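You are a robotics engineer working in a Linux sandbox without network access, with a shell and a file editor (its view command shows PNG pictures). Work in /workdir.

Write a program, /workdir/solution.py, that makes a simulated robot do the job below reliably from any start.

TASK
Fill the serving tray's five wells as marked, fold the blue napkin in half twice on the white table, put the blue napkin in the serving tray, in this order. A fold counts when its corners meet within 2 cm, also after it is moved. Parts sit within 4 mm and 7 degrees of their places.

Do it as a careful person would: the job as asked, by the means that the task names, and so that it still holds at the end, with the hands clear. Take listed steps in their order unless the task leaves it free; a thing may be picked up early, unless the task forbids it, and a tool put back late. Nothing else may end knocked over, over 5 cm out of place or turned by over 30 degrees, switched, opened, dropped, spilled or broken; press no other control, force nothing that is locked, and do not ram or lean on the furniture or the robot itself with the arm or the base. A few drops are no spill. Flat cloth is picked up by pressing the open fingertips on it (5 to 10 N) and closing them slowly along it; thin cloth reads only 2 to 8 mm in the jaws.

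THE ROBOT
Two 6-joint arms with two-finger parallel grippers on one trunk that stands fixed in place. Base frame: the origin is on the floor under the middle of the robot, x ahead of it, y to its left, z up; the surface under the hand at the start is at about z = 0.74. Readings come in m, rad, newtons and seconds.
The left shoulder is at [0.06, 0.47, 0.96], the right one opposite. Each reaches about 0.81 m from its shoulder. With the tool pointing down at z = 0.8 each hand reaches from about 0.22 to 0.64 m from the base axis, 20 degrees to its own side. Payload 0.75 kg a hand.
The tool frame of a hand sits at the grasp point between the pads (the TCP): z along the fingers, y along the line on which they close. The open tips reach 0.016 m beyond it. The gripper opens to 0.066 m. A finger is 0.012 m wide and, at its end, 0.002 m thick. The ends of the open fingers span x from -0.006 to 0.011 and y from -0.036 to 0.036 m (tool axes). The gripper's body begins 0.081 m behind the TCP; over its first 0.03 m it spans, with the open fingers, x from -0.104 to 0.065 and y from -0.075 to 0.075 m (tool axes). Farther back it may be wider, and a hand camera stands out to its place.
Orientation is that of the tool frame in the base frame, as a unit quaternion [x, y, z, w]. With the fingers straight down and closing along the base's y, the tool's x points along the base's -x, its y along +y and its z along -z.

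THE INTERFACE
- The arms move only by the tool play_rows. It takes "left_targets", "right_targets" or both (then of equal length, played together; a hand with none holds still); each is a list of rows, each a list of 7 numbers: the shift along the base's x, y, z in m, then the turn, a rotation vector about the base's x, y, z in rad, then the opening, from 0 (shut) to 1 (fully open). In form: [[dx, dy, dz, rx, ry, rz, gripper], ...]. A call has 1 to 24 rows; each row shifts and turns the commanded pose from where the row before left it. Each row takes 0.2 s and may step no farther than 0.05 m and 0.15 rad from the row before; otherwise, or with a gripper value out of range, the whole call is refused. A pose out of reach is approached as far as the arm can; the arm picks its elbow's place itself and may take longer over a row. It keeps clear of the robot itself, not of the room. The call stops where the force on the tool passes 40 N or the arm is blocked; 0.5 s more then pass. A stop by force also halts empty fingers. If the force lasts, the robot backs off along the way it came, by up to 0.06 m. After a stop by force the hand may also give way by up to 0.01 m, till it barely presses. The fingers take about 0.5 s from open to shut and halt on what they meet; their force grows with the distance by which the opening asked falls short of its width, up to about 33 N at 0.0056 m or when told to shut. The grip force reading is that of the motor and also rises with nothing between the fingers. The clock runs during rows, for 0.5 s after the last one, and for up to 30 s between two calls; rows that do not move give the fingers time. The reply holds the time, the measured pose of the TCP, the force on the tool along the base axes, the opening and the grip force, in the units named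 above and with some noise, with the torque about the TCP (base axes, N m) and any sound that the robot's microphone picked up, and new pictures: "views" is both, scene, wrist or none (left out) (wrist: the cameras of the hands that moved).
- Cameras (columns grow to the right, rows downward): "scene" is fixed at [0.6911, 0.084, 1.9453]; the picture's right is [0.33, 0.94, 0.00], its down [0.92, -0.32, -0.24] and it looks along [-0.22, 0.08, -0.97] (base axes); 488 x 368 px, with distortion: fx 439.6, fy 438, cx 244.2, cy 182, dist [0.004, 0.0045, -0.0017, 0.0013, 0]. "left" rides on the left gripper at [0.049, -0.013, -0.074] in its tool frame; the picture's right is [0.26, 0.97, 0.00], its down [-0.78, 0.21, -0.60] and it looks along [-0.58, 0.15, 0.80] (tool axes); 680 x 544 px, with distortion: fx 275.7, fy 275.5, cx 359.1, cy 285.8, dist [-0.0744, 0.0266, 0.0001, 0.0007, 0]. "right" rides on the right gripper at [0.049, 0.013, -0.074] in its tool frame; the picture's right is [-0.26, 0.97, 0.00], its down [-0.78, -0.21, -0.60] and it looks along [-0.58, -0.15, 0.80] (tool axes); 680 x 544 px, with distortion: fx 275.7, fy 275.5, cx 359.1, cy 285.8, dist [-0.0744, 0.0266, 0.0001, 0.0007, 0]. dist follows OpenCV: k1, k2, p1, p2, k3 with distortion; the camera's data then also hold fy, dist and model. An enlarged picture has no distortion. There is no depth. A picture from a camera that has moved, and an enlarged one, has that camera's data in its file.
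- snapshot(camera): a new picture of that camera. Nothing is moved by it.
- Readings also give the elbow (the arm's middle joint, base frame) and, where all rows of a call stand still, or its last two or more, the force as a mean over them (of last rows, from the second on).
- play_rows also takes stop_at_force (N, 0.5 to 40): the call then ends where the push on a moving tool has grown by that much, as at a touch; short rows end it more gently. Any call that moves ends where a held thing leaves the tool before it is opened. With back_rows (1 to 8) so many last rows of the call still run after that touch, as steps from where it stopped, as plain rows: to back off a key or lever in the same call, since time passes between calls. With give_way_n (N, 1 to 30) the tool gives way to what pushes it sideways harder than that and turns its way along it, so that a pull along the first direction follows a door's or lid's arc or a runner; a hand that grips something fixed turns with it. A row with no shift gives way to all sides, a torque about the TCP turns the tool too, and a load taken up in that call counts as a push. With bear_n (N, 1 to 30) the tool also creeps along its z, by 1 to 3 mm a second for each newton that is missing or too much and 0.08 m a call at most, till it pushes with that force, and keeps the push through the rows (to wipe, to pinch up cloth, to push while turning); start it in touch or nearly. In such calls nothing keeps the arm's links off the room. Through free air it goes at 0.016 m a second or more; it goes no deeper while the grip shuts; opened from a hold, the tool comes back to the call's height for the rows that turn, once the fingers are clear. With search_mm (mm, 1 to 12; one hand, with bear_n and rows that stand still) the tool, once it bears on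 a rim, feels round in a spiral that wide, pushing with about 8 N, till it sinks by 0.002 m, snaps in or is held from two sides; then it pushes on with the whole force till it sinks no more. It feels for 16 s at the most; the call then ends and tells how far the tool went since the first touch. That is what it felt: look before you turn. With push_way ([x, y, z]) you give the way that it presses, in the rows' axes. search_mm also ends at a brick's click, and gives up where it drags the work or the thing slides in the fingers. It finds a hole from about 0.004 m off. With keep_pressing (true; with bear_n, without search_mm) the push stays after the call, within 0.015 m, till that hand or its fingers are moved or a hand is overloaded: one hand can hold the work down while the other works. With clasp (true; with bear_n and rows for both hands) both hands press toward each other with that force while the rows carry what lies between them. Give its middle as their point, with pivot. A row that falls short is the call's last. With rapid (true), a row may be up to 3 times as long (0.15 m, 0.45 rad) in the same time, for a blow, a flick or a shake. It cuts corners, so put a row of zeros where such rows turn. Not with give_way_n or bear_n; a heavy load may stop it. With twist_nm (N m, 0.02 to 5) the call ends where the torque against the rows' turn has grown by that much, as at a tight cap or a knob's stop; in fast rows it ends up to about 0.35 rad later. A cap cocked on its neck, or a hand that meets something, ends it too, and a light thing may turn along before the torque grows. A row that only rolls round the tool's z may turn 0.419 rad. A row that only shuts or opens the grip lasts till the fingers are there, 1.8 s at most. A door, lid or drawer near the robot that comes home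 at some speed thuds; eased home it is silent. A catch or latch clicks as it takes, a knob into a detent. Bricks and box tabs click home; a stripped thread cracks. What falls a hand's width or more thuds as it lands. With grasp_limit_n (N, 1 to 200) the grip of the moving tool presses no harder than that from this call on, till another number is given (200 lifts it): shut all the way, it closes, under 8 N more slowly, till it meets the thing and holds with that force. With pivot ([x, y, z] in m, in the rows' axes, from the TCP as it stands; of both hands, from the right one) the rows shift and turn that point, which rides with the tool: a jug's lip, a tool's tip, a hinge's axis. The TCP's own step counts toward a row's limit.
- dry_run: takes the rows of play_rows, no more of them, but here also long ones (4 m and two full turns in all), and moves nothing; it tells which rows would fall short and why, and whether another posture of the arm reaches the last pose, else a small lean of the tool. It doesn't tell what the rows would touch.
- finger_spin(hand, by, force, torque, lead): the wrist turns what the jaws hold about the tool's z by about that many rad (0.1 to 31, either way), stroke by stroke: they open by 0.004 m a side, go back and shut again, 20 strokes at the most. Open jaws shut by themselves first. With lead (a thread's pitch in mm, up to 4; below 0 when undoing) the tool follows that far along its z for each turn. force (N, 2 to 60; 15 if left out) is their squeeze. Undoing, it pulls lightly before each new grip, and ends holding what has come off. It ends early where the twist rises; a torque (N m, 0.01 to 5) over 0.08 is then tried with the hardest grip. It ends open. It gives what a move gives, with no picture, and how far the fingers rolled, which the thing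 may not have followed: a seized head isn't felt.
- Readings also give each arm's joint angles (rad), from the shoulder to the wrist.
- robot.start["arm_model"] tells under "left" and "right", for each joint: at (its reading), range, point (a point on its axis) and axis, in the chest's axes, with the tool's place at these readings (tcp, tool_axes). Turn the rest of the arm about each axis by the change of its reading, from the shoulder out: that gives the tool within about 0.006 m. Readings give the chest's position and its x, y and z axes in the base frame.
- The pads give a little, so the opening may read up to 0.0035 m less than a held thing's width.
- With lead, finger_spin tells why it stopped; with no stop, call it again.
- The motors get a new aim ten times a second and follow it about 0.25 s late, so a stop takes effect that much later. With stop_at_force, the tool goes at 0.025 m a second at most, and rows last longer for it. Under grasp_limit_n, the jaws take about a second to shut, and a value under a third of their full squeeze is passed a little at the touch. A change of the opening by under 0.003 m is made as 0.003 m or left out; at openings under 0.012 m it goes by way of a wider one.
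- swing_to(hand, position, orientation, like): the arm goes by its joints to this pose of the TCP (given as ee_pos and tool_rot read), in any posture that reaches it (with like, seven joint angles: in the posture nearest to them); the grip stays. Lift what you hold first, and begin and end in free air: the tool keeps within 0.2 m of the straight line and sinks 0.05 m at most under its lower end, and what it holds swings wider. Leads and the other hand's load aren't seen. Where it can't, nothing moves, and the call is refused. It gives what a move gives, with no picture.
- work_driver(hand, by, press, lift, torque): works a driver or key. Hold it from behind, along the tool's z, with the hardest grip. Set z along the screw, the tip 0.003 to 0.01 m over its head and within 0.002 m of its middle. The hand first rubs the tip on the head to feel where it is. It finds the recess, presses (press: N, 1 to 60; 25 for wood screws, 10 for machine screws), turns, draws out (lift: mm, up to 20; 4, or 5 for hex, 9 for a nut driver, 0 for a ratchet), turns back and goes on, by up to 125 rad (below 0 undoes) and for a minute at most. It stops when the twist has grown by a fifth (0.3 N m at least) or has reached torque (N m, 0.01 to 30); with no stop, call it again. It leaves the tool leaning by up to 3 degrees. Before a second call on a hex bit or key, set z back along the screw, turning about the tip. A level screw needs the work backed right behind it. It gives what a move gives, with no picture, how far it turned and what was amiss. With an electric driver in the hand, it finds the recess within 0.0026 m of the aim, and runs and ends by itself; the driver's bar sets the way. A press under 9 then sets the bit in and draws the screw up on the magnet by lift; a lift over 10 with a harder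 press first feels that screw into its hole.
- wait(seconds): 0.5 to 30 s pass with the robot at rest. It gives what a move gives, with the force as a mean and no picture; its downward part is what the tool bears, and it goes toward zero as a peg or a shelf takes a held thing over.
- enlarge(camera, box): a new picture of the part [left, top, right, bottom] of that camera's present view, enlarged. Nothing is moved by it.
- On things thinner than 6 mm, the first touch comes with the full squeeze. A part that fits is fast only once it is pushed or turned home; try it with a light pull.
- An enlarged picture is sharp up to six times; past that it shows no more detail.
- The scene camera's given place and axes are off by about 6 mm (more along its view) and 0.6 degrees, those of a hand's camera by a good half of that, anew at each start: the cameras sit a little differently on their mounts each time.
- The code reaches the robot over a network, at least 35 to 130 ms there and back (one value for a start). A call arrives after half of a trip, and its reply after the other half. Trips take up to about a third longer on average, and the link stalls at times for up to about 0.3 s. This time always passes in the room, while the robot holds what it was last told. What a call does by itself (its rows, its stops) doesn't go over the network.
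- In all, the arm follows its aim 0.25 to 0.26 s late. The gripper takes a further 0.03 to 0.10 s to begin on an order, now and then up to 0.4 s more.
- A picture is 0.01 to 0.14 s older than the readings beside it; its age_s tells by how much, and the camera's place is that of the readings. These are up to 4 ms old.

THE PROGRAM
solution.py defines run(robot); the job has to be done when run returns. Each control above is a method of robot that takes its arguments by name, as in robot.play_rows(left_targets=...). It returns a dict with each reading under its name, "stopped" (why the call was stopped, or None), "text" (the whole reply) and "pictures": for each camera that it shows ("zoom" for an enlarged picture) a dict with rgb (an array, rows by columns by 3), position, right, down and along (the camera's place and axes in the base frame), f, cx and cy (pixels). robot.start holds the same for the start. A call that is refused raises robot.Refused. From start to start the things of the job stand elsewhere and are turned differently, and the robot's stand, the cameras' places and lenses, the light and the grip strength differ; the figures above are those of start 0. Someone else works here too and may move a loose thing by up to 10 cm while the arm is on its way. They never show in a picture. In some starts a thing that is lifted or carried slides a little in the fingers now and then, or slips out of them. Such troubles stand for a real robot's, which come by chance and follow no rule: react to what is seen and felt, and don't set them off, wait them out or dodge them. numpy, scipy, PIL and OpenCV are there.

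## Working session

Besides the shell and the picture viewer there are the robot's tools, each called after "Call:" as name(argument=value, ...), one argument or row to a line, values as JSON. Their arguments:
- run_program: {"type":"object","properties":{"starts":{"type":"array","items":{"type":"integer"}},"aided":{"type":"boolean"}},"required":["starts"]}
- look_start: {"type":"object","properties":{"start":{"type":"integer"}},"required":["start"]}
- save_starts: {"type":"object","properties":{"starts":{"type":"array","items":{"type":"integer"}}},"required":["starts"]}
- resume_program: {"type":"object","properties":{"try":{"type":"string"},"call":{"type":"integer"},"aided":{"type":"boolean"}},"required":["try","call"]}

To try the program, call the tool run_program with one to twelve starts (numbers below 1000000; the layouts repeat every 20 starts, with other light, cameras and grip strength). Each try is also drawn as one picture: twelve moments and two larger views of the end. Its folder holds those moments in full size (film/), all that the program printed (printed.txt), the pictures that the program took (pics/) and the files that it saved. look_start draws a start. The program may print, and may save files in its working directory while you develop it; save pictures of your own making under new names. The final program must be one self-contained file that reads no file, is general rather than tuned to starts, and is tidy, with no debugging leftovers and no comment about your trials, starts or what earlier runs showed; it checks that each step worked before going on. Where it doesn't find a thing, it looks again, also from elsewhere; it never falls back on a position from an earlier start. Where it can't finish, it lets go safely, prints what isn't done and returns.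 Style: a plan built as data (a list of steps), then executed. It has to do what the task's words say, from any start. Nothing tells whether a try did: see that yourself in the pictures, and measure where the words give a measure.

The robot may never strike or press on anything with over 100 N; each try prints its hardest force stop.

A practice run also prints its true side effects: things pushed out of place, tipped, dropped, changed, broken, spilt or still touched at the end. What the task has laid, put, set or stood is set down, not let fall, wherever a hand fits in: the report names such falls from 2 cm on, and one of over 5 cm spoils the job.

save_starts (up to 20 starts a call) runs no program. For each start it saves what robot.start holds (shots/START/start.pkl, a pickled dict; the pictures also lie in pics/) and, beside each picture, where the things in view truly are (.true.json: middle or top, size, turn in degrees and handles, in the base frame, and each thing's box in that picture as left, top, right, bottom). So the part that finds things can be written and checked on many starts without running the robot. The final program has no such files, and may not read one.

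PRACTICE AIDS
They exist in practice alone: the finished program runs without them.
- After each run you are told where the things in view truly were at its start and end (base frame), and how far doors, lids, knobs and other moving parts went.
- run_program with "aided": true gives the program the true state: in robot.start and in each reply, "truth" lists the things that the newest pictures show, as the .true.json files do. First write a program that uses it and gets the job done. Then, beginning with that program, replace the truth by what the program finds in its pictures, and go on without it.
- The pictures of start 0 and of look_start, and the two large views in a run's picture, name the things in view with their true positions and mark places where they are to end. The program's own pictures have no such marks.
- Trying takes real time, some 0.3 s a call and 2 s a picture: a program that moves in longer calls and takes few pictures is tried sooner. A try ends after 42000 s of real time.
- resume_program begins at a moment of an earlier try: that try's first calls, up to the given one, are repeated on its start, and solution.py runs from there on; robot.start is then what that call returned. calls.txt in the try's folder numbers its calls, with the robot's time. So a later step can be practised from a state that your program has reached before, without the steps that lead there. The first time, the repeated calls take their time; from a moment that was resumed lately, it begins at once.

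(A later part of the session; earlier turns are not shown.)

```bash
cd /workdir; cat dev/e3.py; cat dev/layouts.txt; grep TRIAL runs/013_start*/log.txt
```

```text
PARK = {"left": pose([0.24, 0.56, 1.0], pointing_down(0.0)), "right": pose([0.24, -0.50, 1.0], pointing_down(0.0))}
DOWN = [0, 0, -1]
def table_points(low=(0.24, -0.34), high=(0.72, 0.24)):
    return grid([low[0], high[0]], [low[1], high[1]], [TABLE_Z])
def park(body, arms):
    body.move({a: [a.leaning(raised(a.tool @ pose([0, 0, -0.03]), max(0, 0.90 - a.tool[2, 3])), spare=0.01), PARK[a.name]] for a in arms}, step=0.049)
def look(body, tag, height=CLOTH_Z):
    n = Napkin(body.scene_view(table_points()), height); nap(tag)
    note("seen", (1e3 * n.corners[:, :2]).round().tolist(), 1e3 * n.sides, round(n.area / 0.131, 3)); return n
class Grip:
    def __init__(s, tool, opening, inward=None, sweep=0.0, tilt=(0, 0)):
        s.tool, s.opening, s.inward, s.sweep, s.tilt = tool, opening, np.zeros(3) if inward is None else inward, sweep, np.radians(tilt)
    def at(s, share):
        """pose when the fingers have come this share of their way"""
        angle = s.tilt[0] + share * (s.tilt[1] - s.tilt[0])
        return nudged(s.tool, np.r_[s.inward * s.sweep * share * s.opening / 2, angle * np.cross(s.inward, UP)], apply(s.tool, TIP))
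def pinch(body, napkin, grips, force, tilt=0.9, hover=0.012, via=None, lift=0.04):
    body.move({a: (via or {}).get(a, []) + [a.leaning(raised(g.at(0), 0.08))] for a, g in grips.items()}, {a: g.opening for a, g in grips.items()}, rest=1, views="wrist")
    for a in grips: a.take_bearings(body.hand_view(a), lambda eye: napkin.edges)
    goals = {}
    for a, g in grips.items():
        t = g.at(0); out = level(a.bearing(t[:3, 3]))
        goals[a] = nudged(t, np.r_[UP * hover - 0.002 * out, np.radians(tilt) * np.cross(UP, out)], apply(t, TIP))
    body.settle(goals, within=(0.0015, 0.006), tries=3)
    body.grip({a: g.opening for a, g in grips.items()}, rows=10, bear_n=force, push_way=DOWN, views="wrist")
    for a, g in grips.items():
        t = g.at(0); e = gap(t, a.tool); note("pressed", a.name, 1e3 * e[:3], np.degrees(e[3:]))
    ways, widths = {}, {}
    for a, g in grips.items():
        widths[a] = list(np.linspace(g.opening, 0.013, 8)[1:]) + [0.0] * 4
        ways[a] = [raised(nudged(a.aim, gap(g.at(0), g.at(1 - w / g.opening))), 1e-4 * ((i + 1) % 2)) for i, w in enumerate(widths[a])]
    body.play(ways, widths, bear_n=force, push_way=DOWN, views="wrist")
    for a, g in grips.items():
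        e = gap(g.at(1), a.tool); note("closed", a.name, 1e3 * e[:3], np.degrees(e[3:]), "WIDTH", round(a.width * 1e3, 1))
    body.move({a: raised(a.tool, lift) for a in grips}, step=0.02, rest=1, views="wrist")
    for a in grips: a.aim = a.reading
    return all(a.width > 0.0012 for a in grips)
def carry(body, spots, origin, end, length, roll, extra=0.03, over=0.0, brush=None, ratio=1.15):
    rel = {a: inverse(origin) @ t for a, t in spots.items()}
    def at(frame): return {a: a.leaning(frame @ rel[a]) for a in spots}
    def go(frames, step, **k):
        poses = [at(f) for f in frames]; body.move({a: [p[a] for p in poses] for a in spots}, step=step, **k)
    def back(d, h, r=0.0): return end @ pose([-d, 0, h], turn([0, r, 0]))
    run = ratio * length + extra
    top = raised(origin, length + 0.012 + over); start = back(run, length + 0.012 + over)
    go([raised(origin, 0.1), top] + [between(top, start, k / 4) for k in range(1, 5)], 0.025, rest=2, views="both"); nap("hanging")
    go([back(run - 0.01, length - 0.012), back(run / 2, length / 2), back(extra, 0.022, roll), back(0, 0.012, roll)], 0.02, rest=1)
    for a in spots: a.aim = a.reading
    go([back(0, 0.014, roll)], 0.02, rest=1, views="both"); nap("laid")
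    for a in spots: a.aim = a.reading
    body.grip({a: 0.014 for a in spots})
    if brush is None:
        go([back(-0.022, 0.018, roll), back(-0.03, 0.05, roll / 2), back(-0.02, 0.1)], 0.015, views="wrist")
    else:
        body.move({a: [nudged(a.tool, np.r_[0.02 * brush[a] + 0.004 * UP, 0, 0, 0]), nudged(a.tool, np.r_[0.03 * brush[a] + 0.04 * UP, 0, 0, 0])] for a in spots}, step=0.015, views="wrist")
def flat(point, yaw): return pose([point[0], point[1], TABLE_Z], turn(UP * yaw))
def outer_corner(n, corner, axes):
    near = n.outline[np.linalg.norm(n.outline - corner, axis=1) < 0.03] - corner
    return corner + sum(axis * (near @ axis).max() for axis in axes)
def edge_along(n, point, direction):
    """where the outline crosses the ray"""
    rel = n.outline - point; hit = rel[(abs(rel @ np.cross(UP, direction)) < 0.012) & (rel @ direction > 0)]
    return point + direction * np.median(hit @ direction)
def run(robot):
    try: trial(robot)
    except Trouble as t: say("TROUBLE", t)
def trial(robot):
    s = start_number(); body = Body(Spy(robot)); L, R = body.left, body.right
    far_v, near_v, force2, mode3 = [
        ((0.05, 1, (4, 8)), (0.045, 0.5, (4, 6)), 5, (0.05, 1, (5, 9))),
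        ((0.05, 0, (4, 4)), (0.045, 0, (4, 4)), 5, (0.05, 0, (5, 5))),
        ((0.064, 1, (3, 8)), (0.05, 1, (4, 6)), 5, (0.064, 1, (4, 8))),
        ((0.04, 1, (5, 10)), (0.04, 1, (5, 8)), 5, (0.045, 1, (6, 9))),
        ((0.05, 0.5, (6, 6)), (0.045, 0.5, (6, 6)), 5, (0.05, 0.5, (8, 8))),
        ("along", (0.045, 0.5, (4, 6)), 5, (0.064, 0.5, (5, 5))),
        ((0.05, 1, (2, 2)), (0.045, 1, (2, 2)), 5, (0.05, 1, (3, 3))),
        ((0.064, 0.5, (4, 4)), (0.05, 0.5, (4, 4)), 5, (0.064, 0, (5, 5))),
        ((0.05, 1, (8, 12)), (0.045, 1, (8, 10)), 5, (0.05, 1, (10, 12))),
        ("along", (0.045, 0, (4, 4)), 9, (0.05, 0.5, (5, 5))),
        ((0.05, 0.5, (3, 8)), (0.045, 0.5, (4, 6)), 3, (0.05, 0.5, (5, 9))),
        ((0.05, 1, (4, 8)), (0.045, 0.5, (4, 6)), 10, (0.05, 1, (5, 9)))][s % 20]
    say("VARIANT", far_v, near_v, force2, mode3)
    park(body, (L, R)); n = look(body, "start"); opening = 0.047
    pts = {L: n.inside_of(n.side_toward(level(np.pi / 2)), 0.018), R: n.inside_of(n.side_toward(level(-np.pi / 2)), 0.018)}
    across = heading(pts[R] - pts[L]); spots = {}
    for a, yaw in ((L, across), (R, across + np.pi)):
        t = tip_at(pts[a], pointing_down(yaw)); spots[a] = a.leaning(t, t[:3, 1], 0.006)
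    if not pinch(body, n, {a: Grip(t, opening) for a, t in spots.items()}, 4): return say("FAILED pinch 1")
    carry(body, spots, flat((pts[L] + pts[R]) / 2, across - np.pi / 2), flat((0.32, -0.05), np.pi), 0.181 - opening / 2, np.radians(15))
    park(body, (L, R)); n = look(body, "fold1", TABLE_Z + 0.003)
    right, left = n.side_toward(level(0)); u = unit(left - right); f = np.cross(u, UP)
    right, left = outer_corner(n, right, (f, -u)), outer_corner(n, left, (f, u)); u = unit(left - right); f = np.cross(u, UP)
    centre = (left + right) / 2 - 0.09 * f; far, near = edge_along(n, centre, f), edge_along(n, centre, -f); yaw = heading(f); lean = np.radians(25)
    note("midline", 1e3 * near, 1e3 * far, np.degrees(yaw))
    o, sweep, tilt = near_v; grips = {L: Grip(tip_at(near + f * (o / 2 - 0.006), pointing_down(yaw - np.pi / 2, lean)), o, f, sweep, tilt)}
    if far_v == "along": grips[R] = Grip(tip_at(far - f * 0.02, pointing_down(yaw)), 0.064)
    else:
        o, sweep, tilt = far_v; grips[R] = Grip(tip_at(far - f * (o / 2 - 0.006), pointing_down(yaw + np.pi / 2, lean)), o, -f, sweep, tilt)
    note("spans", *[round(a.span(g.at(0)), 3) for a, g in grips.items()])
    ok = pinch(body, n, grips, force2)
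    body.scene_view(table_points()); nap("pinched")
    if not ok: return say("FAILED pinch 2")
    spots = {a: pose(g.at(1)[:3, 3], g.tool) for a, g in grips.items()}
    mid = sum(apply(t, TIP) for t in spots.values()) / 2
    carry(body, spots, flat(mid, yaw + np.pi / 2), flat((0.39, 0.045), np.pi / 2), 0.172, 0.0, extra=0.02, brush={L: level(np.pi), R: level(0)}, ratio=1.05)
    park(body, (L, R)); n = look(body, "fold2", TABLE_Z + 0.006)
    c = np.array(TRUTH["blue napkin"]["own_corners"]); worst = np.linalg.norm(c[:, None] - c, axis=2).max(); say("WORST", round(1e3 * worst))
    if worst > 0.045: return
    side = n.side_toward(level(np.pi / 2)); out = np.cross(unit(side[1] - side[0]), UP); edge = n.inside_of(side, 0.0)
    o, sweep, tilt = mode3; g = Grip(tip_at(edge - out * (o / 2 - 0.006), pointing_down(heading(out) - np.pi / 2)), o, -out, sweep, tilt)
    if not pinch(body, n, {L: g}, 5): return say("FAILED pinch 3")
    t = pose(g.at(1)[:3, 3], g.tool)
    carry(body, {L: t}, flat(apply(t, TIP), heading(out)), flat((0.34, 0.06), np.pi), 0.165, 0.0, extra=0.02, over=0.04, ratio=1.05)
    park(body, (L,)); look(body, "moved", TABLE_Z + 0.006)
    c = np.array(TRUTH["blue napkin"]["own_corners"]); worst = np.linalg.norm(c[:, None] - c, axis=2).max(); say("WORST", round(1e3 * worst))
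== 0 [0.342, 0.2883, 0.9901] [0.3507, 0.0002, 0.9515] [0.6911 0.084  1.9453] [-0.0001, -0.0001, 0.9601]
   serving tray [0.568, 0.34, 0.756] [0.3, 0.33, 0.032] 86.0
   juice glass [0.585, 0.424, 0.786] [0.056, 0.055, 0.08] 86.0
   green dip pot [0.676, 0.372, 0.769] [0.05, 0.049, 0.046] 86.0
   yellow butter pot [0.668, 0.272, 0.767] [0.043, 0.042, 0.042] 86.0
   white salt shaker [0.571, 0.245, 0.773] [0.027, 0.027, 0.055] 86.0
   black pepper shaker [0.578, 0.329, 0.773] [0.027, 0.027, 0.055] 86.0
   blue napkin [[0.261, 0.169], [0.259, -0.194], [0.62, -0.203], [0.622, 0.161]]
   white table [0.52, 0.13, 0.74] [0.9, 0.61] -90.0
   serving tray [0.61, 0.337, 0.746] [0.282, 0.23] 86.0
== 1 [0.3359, 0.3741, 1.0646] [0.3499, 0.0191, 0.9498] [ 0.3015 -0.1402  1.9244] [0.0001, 0.0001, 0.9601]
   serving tray [0.503, 0.396, 0.756] [0.3, 0.33, 0.032] -98.0
   juice glass [0.481, 0.313, 0.786] [0.056, 0.055, 0.08] -98.0
   green dip pot [0.393, 0.371, 0.769] [0.05, 0.049, 0.046] -98.0
   yellow butter pot [0.407, 0.47, 0.767] [0.043, 0.042, 0.042] -98.0
   white salt shaker [0.506, 0.492, 0.773] [0.027, 0.027, 0.055] -98.0
   black pepper shaker [0.494, 0.407, 0.773] [0.027, 0.027, 0.055] -98.0
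   blue napkin [[0.329, 0.131], [0.28, -0.227], [0.633, -0.286], [0.685, 0.074]]
   white table [0.52, 0.13, 0.74] [0.9, 0.61] -90.0
   serving tray [0.462, 0.402, 0.746] [0.282, 0.23] -98.0
== 2 [0.3782, 0.4308, 1.0434] [0.286, 0.0175, 0.9517] [0.5134 0.2635 1.963 ] [0.0001, 0.0001, 0.9598]
   serving tray [0.565, 0.343, 0.756] [0.3, 0.33, 0.032] -88.0
   juice glass [0.557, 0.258, 0.786] [0.056, 0.055, 0.08] -88.0
   green dip pot [0.461, 0.3, 0.769] [0.05, 0.049, 0.046] -88.0
   yellow butter pot [0.458, 0.4, 0.767] [0.043, 0.042, 0.042] -88.0
   white salt shaker [0.552, 0.438, 0.773] [0.027, 0.027, 0.055] -88.0
   black pepper shaker [0.554, 0.353, 0.773] [0.027, 0.027, 0.055] -88.0
   blue napkin [[0.27, 0.125], [0.247, -0.237], [0.606, -0.266], [0.628, 0.096]]
   white table [0.52, 0.13, 0.74] [0.9, 0.61] -90.0
   serving tray [0.523, 0.342, 0.746] [0.282, 0.23] -88.0
== 3 [0.3305, 0.3938, 1.0613] [0.3504, 0.0209, 0.9506] [0.6681 0.3598 1.9353] [-0.0002, 0.0001, 0.96]
   serving tray [0.558, 0.372, 0.756] [0.3, 0.33, 0.032] -77.0
   juice glass [0.567, 0.287, 0.786] [0.056, 0.055, 0.08] -77.0
   green dip pot [0.464, 0.31, 0.769] [0.05, 0.049, 0.046] -77.0
   yellow butter pot [0.442, 0.408, 0.767] [0.043, 0.042, 0.042] -77.0
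   white salt shaker [0.527, 0.463, 0.773] [0.027, 0.027, 0.055] -77.0
   black pepper shaker [0.546, 0.38, 0.773] [0.027, 0.027, 0.055] -77.0
   blue napkin [[0.311, 0.169], [0.309, -0.194], [0.67, -0.203], [0.672, 0.161]]
   white table [0.57, 0.13, 0.74] [0.9, 0.61] -90.0
   serving tray [0.517, 0.363, 0.746] [0.282, 0.23] -77.0
== 4 [0.3701, 0.4297, 1.0421] [0.2856, 0.0211, 0.9506] [0.6278 0.298  1.9524] [0.0, -0.0, 0.96]
   serving tray [0.465, 0.354, 0.756] [0.3, 0.33, 0.032] -94.0
   juice glass [0.45, 0.27, 0.786] [0.056, 0.055, 0.08] -94.0
   green dip pot [0.358, 0.321, 0.769] [0.05, 0.049, 0.046] -94.0
   yellow butter pot [0.364, 0.421, 0.767] [0.043, 0.042, 0.042] -94.0
   white salt shaker [0.461, 0.45, 0.773] [0.027, 0.027, 0.055] -94.0
   black pepper shaker [0.456, 0.365, 0.773] [0.027, 0.027, 0.055] -94.0
   blue napkin [[0.269, 0.152], [0.318, -0.206], [0.675, -0.165], [0.626, 0.194]]
   white table [0.57, 0.13, 0.74] [0.9, 0.61] -90.0
   serving tray [0.424, 0.357, 0.746] [0.282, 0.23] -94.0
== 5 [0.3494, 0.4601, 1.0271] [0.2874, -0.0085, 1.0427] [ 0.6568 -0.2424  1.8938] [-0.0002, -0.0001, 0.96]
   serving tray [0.476, 0.392, 0.756] [0.3, 0.33, 0.032] 81.0
   juice glass [0.499, 0.475, 0.786] [0.056, 0.055, 0.08] 81.0
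   green dip pot [0.586, 0.416, 0.769] [0.05, 0.049, 0.046] 81.0
   yellow butter pot [0.57, 0.317, 0.767] [0.043, 0.042, 0.042] 81.0
   white salt shaker [0.471, 0.297, 0.773] [0.027, 0.027, 0.055] 81.0
   black pepper shaker [0.484, 0.381, 0.773] [0.027, 0.027, 0.055] 81.0
   blue napkin [[0.296, 0.136], [0.293, -0.227], [0.653, -0.236], [0.656, 0.127]]
   white table [0.57, 0.13, 0.74] [0.9, 0.61] -90.0
   serving tray [0.517, 0.386, 0.746] [0.282, 0.23] 81.0
== 6 [0.3118, 0.4845, 1.0278] [0.3501, 0.0129, 0.9501] [0.2981 0.3618 1.9432] [0.0, 0.0001, 0.9601]
   serving tray [0.495, 0.377, 0.756] [0.3, 0.33, 0.032] -93.0
   juice glass [0.481, 0.293, 0.786] [0.056, 0.055, 0.08] -93.0
   green dip pot [0.388, 0.342, 0.769] [0.05, 0.049, 0.046] -93.0
   yellow butter pot [0.392, 0.442, 0.767] [0.043, 0.042, 0.042] -93.0
   white salt shaker [0.489, 0.472, 0.773] [0.027, 0.027, 0.055] -93.0
   black pepper shaker [0.485, 0.387, 0.773] [0.027, 0.027, 0.055] -93.0
   blue napkin [[0.271, 0.231], [0.298, -0.131], [0.656, -0.11], [0.628, 0.22]]
   white table [0.52, 0.18, 0.74] [0.9, 0.61] -90.0
   serving tray [0.453, 0.379, 0.746] [0.282, 0.23] -93.0
   red screw cap [0.28, -0.378, 0.757] [0.029, 0.029, 0.034] 0.0
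== 7 [0.3109, 0.321, 1.0698] [0.3505, 0.0011, 0.9509] [ 0.7376 -0.1585  1.9061] [0.0, -0.0001, 0.96]
   serving tray [0.461, 0.385, 0.756] [0.3, 0.33, 0.032] 177.0
   juice glass [0.377, 0.399, 0.786] [0.056, 0.055, 0.08] 177.0
   green dip pot [0.427, 0.492, 0.769] [0.05, 0.049, 0.046] 177.0
   yellow butter pot [0.526, 0.487, 0.767] [0.043, 0.042, 0.042] 177.0
   white salt shaker [0.557, 0.39, 0.773] [0.027, 0.027, 0.055] 177.0
   black pepper shaker [0.472, 0.394, 0.773] [0.027, 0.027, 0.055] 177.0
   blue napkin [[0.306, 0.119], [0.288, -0.244], [0.647, -0.268], [0.665, 0.094]]
   white table [0.57, 0.13, 0.74] [0.9, 0.61] -90.0
   serving tray [0.463, 0.426, 0.746] [0.282, 0.23] 177.0
== 8 [0.3156, 0.4193, 1.0563] [0.35, 0.0104, 0.9503] [0.5872 0.0518 1.9642] [-0.0002, 0.0001, 0.9599]
   serving tray [0.453, 0.354, 0.756] [0.3, 0.33, 0.032] -94.0
   juice glass [0.437, 0.27, 0.786] [0.056, 0.055, 0.08] -94.0
   green dip pot [0.346, 0.321, 0.769] [0.05, 0.049, 0.046] -94.0
   yellow butter pot [0.352, 0.421, 0.767] [0.043, 0.042, 0.042] -94.0
   white salt shaker [0.449, 0.45, 0.773] [0.027, 0.027, 0.055] -94.0
   black pepper shaker [0.444, 0.365, 0.773] [0.027, 0.027, 0.055] -94.0
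   blue napkin [[0.265, 0.126], [0.219, -0.234], [0.575, -0.287], [0.621, 0.074]]
   white table [0.52, 0.08, 0.74] [0.9, 0.61] -90.0
   serving tray [0.412, 0.357, 0.746] [0.282, 0.23] -94.0
== 9 [0.4067, 0.4346, 0.9996] [0.2856, 0.0188, 0.9503] [0.1754 0.0447 1.9332] [-0.0002, 0.0, 0.96]
   serving tray [0.446, 0.347, 0.756] [0.3, 0.33, 0.032] -91.0
   juice glass [0.434, 0.262, 0.786] [0.056, 0.055, 0.08] -91.0
   green dip pot [0.34, 0.309, 0.769] [0.05, 0.049, 0.046] -91.0
   yellow butter pot [0.342, 0.409, 0.767] [0.043, 0.042, 0.042] -91.0
   white salt shaker [0.438, 0.442, 0.773] [0.027, 0.027, 0.055] -91.0
   black pepper shaker [0.436, 0.357, 0.773] [0.027, 0.027, 0.055] -91.0
   blue napkin [[0.293, 0.095], [0.264, -0.267], [0.623, -0.302], [0.651, 0.06]]
   white table [0.52, 0.08, 0.74] [0.9, 0.61] -90.0
   serving tray [0.405, 0.348, 0.746] [0.282, 0.23] -91.0
== 10 [0.3641, 0.3921, 1.0829] [0.2862, -0.0341, 1.0395] [ 0.5682 -0.0052  1.9618] [0.0, -0.0002, 0.96]
   serving tray [0.608, 0.373, 0.756] [0.3, 0.33, 0.032] -12.0
   juice glass [0.69, 0.347, 0.786] [0.056, 0.055, 0.08] -12.0
   green dip pot [0.627, 0.263, 0.769] [0.05, 0.049, 0.046] -12.0
   yellow butter pot [0.529, 0.283, 0.767] [0.043, 0.042, 0.042] -12.0
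   white salt shaker [0.513, 0.383, 0.773] [0.027, 0.027, 0.055] -12.0
   black pepper shaker [0.597, 0.366, 0.773] [0.027, 0.027, 0.055] -12.0
   blue napkin [[0.336, 0.132], [0.309, -0.229], [0.667, -0.263], [0.695, 0.099]]
   white table [0.57, 0.13, 0.74] [0.9, 0.61] -90.0
   serving tray [0.6, 0.333, 0.746] [0.282, 0.23] -12.0
== 11 [0.3384, 0.3831, 0.9776] [0.2835, 0.0371, 0.9512] [0.558  0.5104 1.9151] [0.0001, -0.0002, 0.96]
   serving tray [0.527, 0.384, 0.756] [0.3, 0.33, 0.032] 85.0
   juice glass [0.544, 0.468, 0.786] [0.056, 0.055, 0.08] 85.0
   green dip pot [0.635, 0.415, 0.769] [0.05, 0.049, 0.046] 85.0
   yellow butter pot [0.627, 0.316, 0.767] [0.043, 0.042, 0.042] 85.0
   white salt shaker [0.529, 0.289, 0.773] [0.027, 0.027, 0.055] 85.0
   black pepper shaker [0.536, 0.373, 0.773] [0.027, 0.027, 0.055] 85.0
   blue napkin [[0.259, 0.158], [0.308, -0.202], [0.665, -0.159], [0.616, 0.201]]
   white table [0.52, 0.18, 0.74] [0.9, 0.61] -90.0
   serving tray [0.569, 0.381, 0.746] [0.282, 0.23] 85.0
== 12 [0.3798, 0.4669, 1.0677] [0.3504, 0.0192, 0.9503] [0.3365 0.0962 1.9654] [-0.0002, -0.0, 0.9601]
   serving tray [0.477, 0.351, 0.756] [0.3, 0.33, 0.032] -92.0
   juice glass [0.464, 0.266, 0.786] [0.056, 0.055, 0.08] -92.0
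   green dip pot [0.37, 0.315, 0.769] [0.05, 0.049, 0.046] -92.0
   yellow butter pot [0.374, 0.415, 0.767] [0.043, 0.042, 0.042] -92.0
   white salt shaker [0.47, 0.446, 0.773] [0.027, 0.027, 0.055] -92.0
   black pepper shaker [0.467, 0.361, 0.773] [0.027, 0.027, 0.055] -92.0
   blue napkin [[0.232, 0.016], [0.311, -0.338], [0.664, -0.266], [0.585, 0.088]]
   white table [0.52, 0.08, 0.74] [0.9, 0.61] -90.0
   serving tray [0.435, 0.353, 0.746] [0.282, 0.23] -92.0
== 13 [0.376, 0.4387, 0.9795] [0.2852, 0.0229, 0.9514] [ 0.4885 -0.04    1.9494] [0.0001, -0.0001, 0.9601]
   serving tray [0.611, 0.399, 0.756] [0.3, 0.33, 0.032] 2.0
   juice glass [0.696, 0.392, 0.786] [0.056, 0.055, 0.08] 2.0
   green dip pot [0.655, 0.296, 0.769] [0.05, 0.049, 0.046] 2.0
   yellow butter pot [0.555, 0.292, 0.767] [0.043, 0.042, 0.042] 2.0
   white salt shaker [0.516, 0.385, 0.773] [0.027, 0.027, 0.055] 2.0
   black pepper shaker [0.601, 0.388, 0.773] [0.027, 0.027, 0.055] 2.0
   blue napkin [[0.254, 0.178], [0.245, -0.185], [0.605, -0.201], [0.614, 0.162]]
   white table [0.52, 0.18, 0.74] [0.9, 0.61] -90.0
   serving tray [0.612, 0.357, 0.746] [0.282, 0.23] 2.0
== 14 [0.3571, 0.444, 1.0838] [0.3501, -0.0014, 0.9517] [ 0.3746 -0.1177  1.9401] [-0.0001, 0.0001, 0.96]
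   serving tray [0.528, 0.38, 0.756] [0.3, 0.33, 0.032] -174.0
   juice glass [0.442, 0.38, 0.786] [0.056, 0.055, 0.08] -174.0
   green dip pot [0.476, 0.48, 0.769] [0.05, 0.049, 0.046] -174.0
   yellow butter pot [0.576, 0.491, 0.767] [0.043, 0.042, 0.042] -174.0
   white salt shaker [0.621, 0.4, 0.773] [0.027, 0.027, 0.055] -174.0
   black pepper shaker [0.537, 0.391, 0.773] [0.027, 0.027, 0.055] -174.0
   blue napkin [[0.232, 0.123], [0.268, -0.239], [0.627, -0.209], [0.59, 0.152]]
   white table [0.52, 0.13, 0.74] [0.9, 0.61] -90.0
   serving tray [0.523, 0.421, 0.746] [0.282, 0.23] -174.0
== 15 [0.3644, 0.3788, 1.0688] [0.2873, -0.0065, 1.0334] [ 0.586  -0.1852  1.9212] [-0.0001, -0.0, 0.9599]
   serving tray [0.538, 0.354, 0.756] [0.3, 0.33, 0.032] 87.0
   juice glass [0.553, 0.438, 0.786] [0.056, 0.055, 0.08] 87.0
   green dip pot [0.645, 0.388, 0.769] [0.05, 0.049, 0.046] 87.0
   yellow butter pot [0.639, 0.288, 0.767] [0.043, 0.042, 0.042] 87.0
   white salt shaker [0.543, 0.258, 0.773] [0.027, 0.027, 0.055] 87.0
   black pepper shaker [0.547, 0.343, 0.773] [0.027, 0.027, 0.055] 87.0
   blue napkin [[0.311, 0.169], [0.309, -0.194], [0.67, -0.203], [0.672, 0.161]]
   white table [0.57, 0.13, 0.74] [0.9, 0.61] -90.0
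   serving tray [0.579, 0.351, 0.746] [0.282, 0.23] 87.0
== 16 [0.3742, 0.4656, 1.0813] [0.2853, 0.0247, 0.9815] [0.6329 0.0483 1.9547] [0.0001, -0.0, 0.96]
   serving tray [0.528, 0.376, 0.756] [0.3, 0.33, 0.032] -81.0
   juice glass [0.53, 0.291, 0.786] [0.056, 0.055, 0.08] -81.0
   green dip pot [0.43, 0.321, 0.769] [0.05, 0.049, 0.046] -81.0
   yellow butter pot [0.415, 0.42, 0.767] [0.043, 0.042, 0.042] -81.0
   white salt shaker [0.504, 0.469, 0.773] [0.027, 0.027, 0.055] -81.0
   black pepper shaker [0.516, 0.385, 0.773] [0.027, 0.027, 0.055] -81.0
   blue napkin [[0.287, 0.13], [0.25, -0.231], [0.607, -0.275], [0.644, 0.086]]
   white table [0.52, 0.13, 0.74] [0.9, 0.61] -90.0
   serving tray [0.487, 0.37, 0.746] [0.282, 0.23] -81.0
== 17 [0.4112, 0.3631, 1.0729] [0.3502, 0.0142, 0.9509] [ 0.6087 -0.0817  1.9458] [0.0, 0.0, 0.9599]
   serving tray [0.561, 0.351, 0.756] [0.3, 0.33, 0.032] 78.0
   juice glass [0.588, 0.432, 0.786] [0.056, 0.055, 0.08] 78.0
   green dip pot [0.672, 0.369, 0.769] [0.05, 0.049, 0.046] 78.0
   yellow butter pot [0.652, 0.271, 0.767] [0.043, 0.042, 0.042] 78.0
   white salt shaker [0.552, 0.256, 0.773] [0.027, 0.027, 0.055] 78.0
   black pepper shaker [0.569, 0.339, 0.773] [0.027, 0.027, 0.055] 78.0
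   blue napkin [[0.311, 0.169], [0.309, -0.194], [0.67, -0.203], [0.672, 0.161]]
   white table [0.57, 0.13, 0.74] [0.9, 0.61] -90.0
   serving tray [0.602, 0.343, 0.746] [0.282, 0.23] 78.0
== 18 [0.3973, 0.4342, 1.026] [0.3508, -0.0111, 0.9944] [ 0.7159 -0.0902  1.9287] [-0.0001, 0.0002, 0.9599]
   serving tray [0.462, 0.382, 0.756] [0.3, 0.33, 0.032] -13.0
   juice glass [0.543, 0.354, 0.786] [0.056, 0.055, 0.08] -13.0
   green dip pot [0.478, 0.271, 0.769] [0.05, 0.049, 0.046] -13.0
   yellow butter pot [0.381, 0.293, 0.767] [0.043, 0.042, 0.042] -13.0
   white salt shaker [0.367, 0.393, 0.773] [0.027, 0.027, 0.055] -13.0
   black pepper shaker [0.45, 0.374, 0.773] [0.027, 0.027, 0.055] -13.0
   blue napkin [[0.293, 0.093], [0.32, -0.269], [0.679, -0.249], [0.652, 0.113]]
   white table [0.57, 0.13, 0.74] [0.9, 0.61] -90.0
   serving tray [0.453, 0.342, 0.746] [0.282, 0.23] -13.0
== 19 [0.4237, 0.3917, 1.0102] [0.3511, 0.0138, 0.951] [0.5872 0.0721 1.9679] [-0.0, 0.0, 0.9598]
   serving tray [0.567, 0.369, 0.756] [0.3, 0.33, 0.032] 71.0
   juice glass [0.604, 0.446, 0.786] [0.056, 0.055, 0.08] 71.0
   green dip pot [0.679, 0.372, 0.769] [0.05, 0.049, 0.046] 71.0
   yellow butter pot [0.646, 0.278, 0.767] [0.043, 0.042, 0.042] 71.0
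   white salt shaker [0.545, 0.276, 0.773] [0.027, 0.027, 0.055] 71.0
   black pepper shaker [0.573, 0.356, 0.773] [0.027, 0.027, 0.055] 71.0
   blue napkin [[0.355, 0.141], [0.331, -0.221], [0.69, -0.252], [0.714, 0.11]]
   white table [0.57, 0.13, 0.74] [0.9, 0.61] -90.0
   serving tray [0.606, 0.356, 0.746] [0.282, 0.23] 71.0
runs/013_start0/log.txt:TRIAL 0 0 r F3 o0.052 r7 in0.022 a22 y-74 err [0.8 1.6 0.9] [-0.2  0.1 -0.1] w 3.8 None 2.7 gather B,T [45.2 57.2] lift [8.7 8.8] left [26.4 33.5]
runs/013_start1/log.txt:TRIAL 1 0 r F6 o0.065 r17 in0.01 a22 y-76 err [2.7 1.8 0.2] [ 0.1 -0.2  0.2] w 1.6 None 1.6 gather B,T [18.1 52.1] lift [-5.2 -4. ] left [ 4.7 31. ]
runs/013_start1/log.txt:TRIAL 1 1 l F10 o0.052 r17 in0.01 a22 y76 err [ 3.8 -2.1 -0.1] [-0.3 -0.4  0.2] w 3.8 None 3.6 gather B,T [31.8 22. ] lift [6.1 2. ] left [ 6.3 -6.1]
runs/013_start1/log.txt:TRIAL 1 2 r F16 o0.058 r17 in0.022 a0 y-111 err [ 3.9  4.4 -0.2] [ 0.3 -0.8  0.1] w 7.0 None 2.4 gather B,T [32.1 54.2] lift [ 5.6 11.6] left [ 6.5 29. ]
runs/013_start1/log.txt:TRIAL 1 3 l F3 o0.065 r7 in0.022 a22 y69 err [ 0.6  1.3 -0.4] [0.3 0.3 0.3] w 2.8 None 2.8 gather B,T [ -2.  -10.6] lift [9.5 8. ] left [  7.5 -17.8]
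runs/013_start1/log.txt:TRIAL 1 4 r F6 o0.052 r7 in0.01 a22 y-83 err [1.2 1.6 0.2] [-0.1  0.1  0.4] w 4.0 None 1.6 gather B,T [11.8 29.8] lift [11.3 13.9] left [ 3.7 25.8]
runs/013_start10/log.txt:TRIAL 10 0 r F10 o0.065 r7 in0.022 a22 y-75 err [1.7 2.8 1. ] [ 0.2 -0.4  0.2] w 3.4 None 3.1 gather B,T [77.  87.9] lift [4.  8.1] left [37.8 35. ]
runs/013_start10/log.txt:TRIAL 10 1 l F16 o0.052 r7 in0.01 a0 y75 err [ 4.4 -4.6  0.4] [-0.5 -0.9 -0.3] w 5.8 None 2.0 gather B,T [27.1 19.8] lift [-9.  -6.8] left [-14.8  -8.7]
runs/013_start10/log.txt:TRIAL 10 2 r F3 o0.058 r17 in0.01 a0 y-111 err [-1.2 -2.   1.8] [-0.7  0.8  0.1] w 2.0 None 1.7 gather B,T [-1.  37.1] lift [-3.8  3.9] left [-8.5 26.3]
runs/013_start10/log.txt:TRIAL 10 3 l F6 o0.065 r17 in0.022 a0 y72 err [ 2.5 -1.7  0.9] [ 0.1 -0.1 -0.1] w 2.7 None 2.7 gather B,T [54.4 44.8] lift [7.9 6.9] left [20.5 29.1]
runs/013_start10/log.txt:TRIAL 10 4 r F10 o0.052 r17 in0.022 a0 y-81 err [3.5 3.8 0.9] [ 0.5 -0.7  0. ] w 4.1 None 2.0 gather B,T [20.3 16.5] lift [-2.9 -7.7] left [ -9.7 -16.9]
runs/013_start2/log.txt:TRIAL 2 0 r F10 o0.058 r7 in0.01 a0 y-74 err [2.6 2.1 0.9] [ 0.2 -0.3 -0.1] w 13.3 (0, 8.8) 8.4 gather B,T [46.7 51.8] lift [-8.8  4.1] left [33.1 64.3]
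runs/013_start2/log.txt:TRIAL 2 1 l F16 o0.065 r7 in0.01 a22 y73 err [ 5.7 -5.1  0.4] [-0.5 -0.9  0.2] w 3.2 None 2.4 gather B,T [ 2.1 -2. ] lift [-12.2  -7.9] left [-19.9 -35.4]
runs/013_start2/log.txt:TRIAL 2 2 r F3 o0.052 r7 in0.01 a0 y-115 err [-0.2 -1.8  1.7] [-0.6  0.8  0.1] w 2.1 None 2.1 gather B,T [-1.2 25.4] lift [-3.7  1.7] left [-9.9 20.3]
runs/013_start2/log.txt:TRIAL 2 3 l F6 o0.058 r7 in0.01 a22 y71 err [ 2.3 -2.7  0.6] [-0.1 -0.5  0.2] w 2.4 None 2.4 gather B,T [19.8 14.8] lift [ -9.  -11.6] left [ 7.6 -0.9]
runs/013_start2/log.txt:TRIAL 2 4 r F10 o0.065 r7 in0.022 a22 y-83 err [2.3 2.9 1.1] [ 0.4 -0.4  0.3] w 2.8 None 2.8 gather B,T [41.5 52.1] lift [ 8.3 16.8] left [13.  21.1]
runs/013_start3/log.txt:TRIAL 3 0 r F16 o0.052 r7 in0.022 a0 y-78 err [5.3 6.1 0.2] [ 0.9 -1.2 -0.2] w 3.5 None 2.3 gather B,T [28.2 40. ] lift [-13.4  -2.4] left [ 6.9 32.4]
runs/013_start3/log.txt:TRIAL 3 1 l F3 o0.058 r17 in0.022 a0 y79 err [ 1.3 -1.9 -0.4] [0.3 0.3 0. ] w 3.2 None 2.3 gather B,T [ 1.5 52.2] lift [ -4.8 -10.9] left [-6. 45.]
runs/013_start3/log.txt:TRIAL 3 2 r F6 o0.065 r17 in0.022 a22 y-119 err [ 2.3  0.5 -0.1] [-0.1  0.2  0.1] w 2.5 None 2.5 gather B,T [45.6 51.7] lift [14.  18.3] left [19.2 27.7]
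runs/013_start3/log.txt:TRIAL 3 3 l F10 o0.052 r17 in0.01 a0 y72 err [ 5.5 -2.7 -1. ] [-0.7 -0.6 -0.1] w 2.5 None 2.5 gather B,T [32.7 -4.9] lift [ -2.2 -13.1] left [ 1.4 -9. ]
runs/013_start3/log.txt:TRIAL 3 4 r F16 o0.058 r17 in0.022 a0 y-81 err [ 4.9  2.3 -0.3] [ 0.4 -0.4 -0.4] w 2.3 None 2.1 gather B,T [29.7 31.5] lift [-5.5  2.6] left [-8.5 -5.6]
runs/013_start5/log.txt:TRIAL 5 0 r F6 o0.058 r7 in0.01 a0 y-70 err [ 1.9  1.2 -0.1] [-0.1 -0.2 -0.1] w 10.3 (1, 3.4) 2.3 gather B,T [45.8 53.9] lift [10.2 37.1] left [42. 61.]
runs/013_start5/log.txt:TRIAL 5 1 l F10 o0.065 r7 in0.022 a0 y75 err [ 2.9 -1.5  0.4] [-0.4 -0.4  0.3] w 3.0 None 1.5 gather B,T [29.9 27. ] lift [-12.9  -9.1] left [-28. -24.]
runs/013_start7/log.txt:TRIAL 7 0 r F16 o0.065 r7 in0.01 a0 y-75 err [3.2 3.2 0. ] [ 0.2 -0.3  0.5] w 7.2 (1, 2.8) 2.8 gather B,T [59.7 68. ] lift [-0.2 19. ] left [14.8 40.5]
runs/013_start7/log.txt:TRIAL 7 1 l F3 o0.052 r7 in0.022 a0 y77 err [ 1.5 -1.  -0.1] [ 0.2  0.3 -0.2] w 3.2 None 2.8 gather B,T [30.9 23.1] lift [13.1 14.4] left [13.6  6. ]
runs/013_start7/log.txt:TRIAL 7 2 r F6 o0.058 r7 in0.022 a0 y-119 err [1.4 1.2 0.2] [0.1 0.1 0.1] w 8.8 (1, 7.6) 2.8 gather B,T [18.4 26.7] lift [29.2 30.3] left [18.4 18.8]
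runs/013_start7/log.txt:TRIAL 7 3 l F10 o0.065 r7 in0.01 a0 y75 err [ 2.4 -2.6 -0.1] [-0.1 -0.1  0.2] w 3.2 None 2.8 gather B,T [15.9 13.9] lift [-1.8  0.5] left [-23.9 -25.7]
runs/013_start7/log.txt:TRIAL 7 4 r F16 o0.052 r7 in0.022 a0 y-77 err [ 2.4  4.1 -0.1] [ 0.4 -0.8  0.4] w 2.8 None 1.6 gather B,T [15.9 16.3] lift [1.1 3.8] left [-1.3  7.2]
runs/013_start8/log.txt:TRIAL 8 0 r F3 o0.058 r17 in0.01 a22 y-74 err [0.4 3.3 0. ] [-0.2  0.   0.3] w 2.2 None 2.2 gather B,T [30.3 53. ] lift [ 5.4 10.7] left [12.1 29.8]
runs/013_start9/log.txt:TRIAL 9 0 r F6 o0.052 r7 in0.022 a0 y-72 err [ 0.5  2.1 -0.4] [-0.1 -0.2 -0. ] w 10.9 (1, 2.8) 2.8 gather B,T [44.8 54.7] lift [24.6 38. ] left [ 9. 30.]
runs/013_start9/log.txt:TRIAL 9 1 l F10 o0.058 r7 in0.01 a22 y73 err [ 3.  -2.5 -0.7] [-0.  -0.3  0.1] w 9.0 (0, 2.8) 2.8 gather B,T [26.  27.7] lift [ 1.  16.6] left [-3.3 15.6]
runs/013_start9/log.txt:TRIAL 9 2 r F16 o0.065 r7 in0.01 a0 y-118 err [ 4.9  4.1 -0.6] [ 0.4 -0.7 -0.2] w 3.1 None 2.8 gather B,T [42.8 33. ] lift [3.  4.4] left [8.7 1.4]
runs/013_start9/log.txt:TRIAL 9 3 l F3 o0.052 r7 in0.022 a0 y70 err [-1.1 -0.4 -0.3] [ 0.4  0.3 -0.3] w 8.7 (0, 9.3) 9.3 gather B,T [31.4 33. ] lift [-13.5   1.2] left [-16.7  11.7]
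runs/013_start9/log.txt:TRIAL 9 4 r F6 o0.058 r7 in0.022 a0 y-75 err [ 0.9  1.6 -0.8] [-0.1 -0.2 -0. ] w 9.9 (1, 2.8) 2.5 gather B,T [40.2 35.8] lift [30.  29.9] left [11.  -0.8]
```

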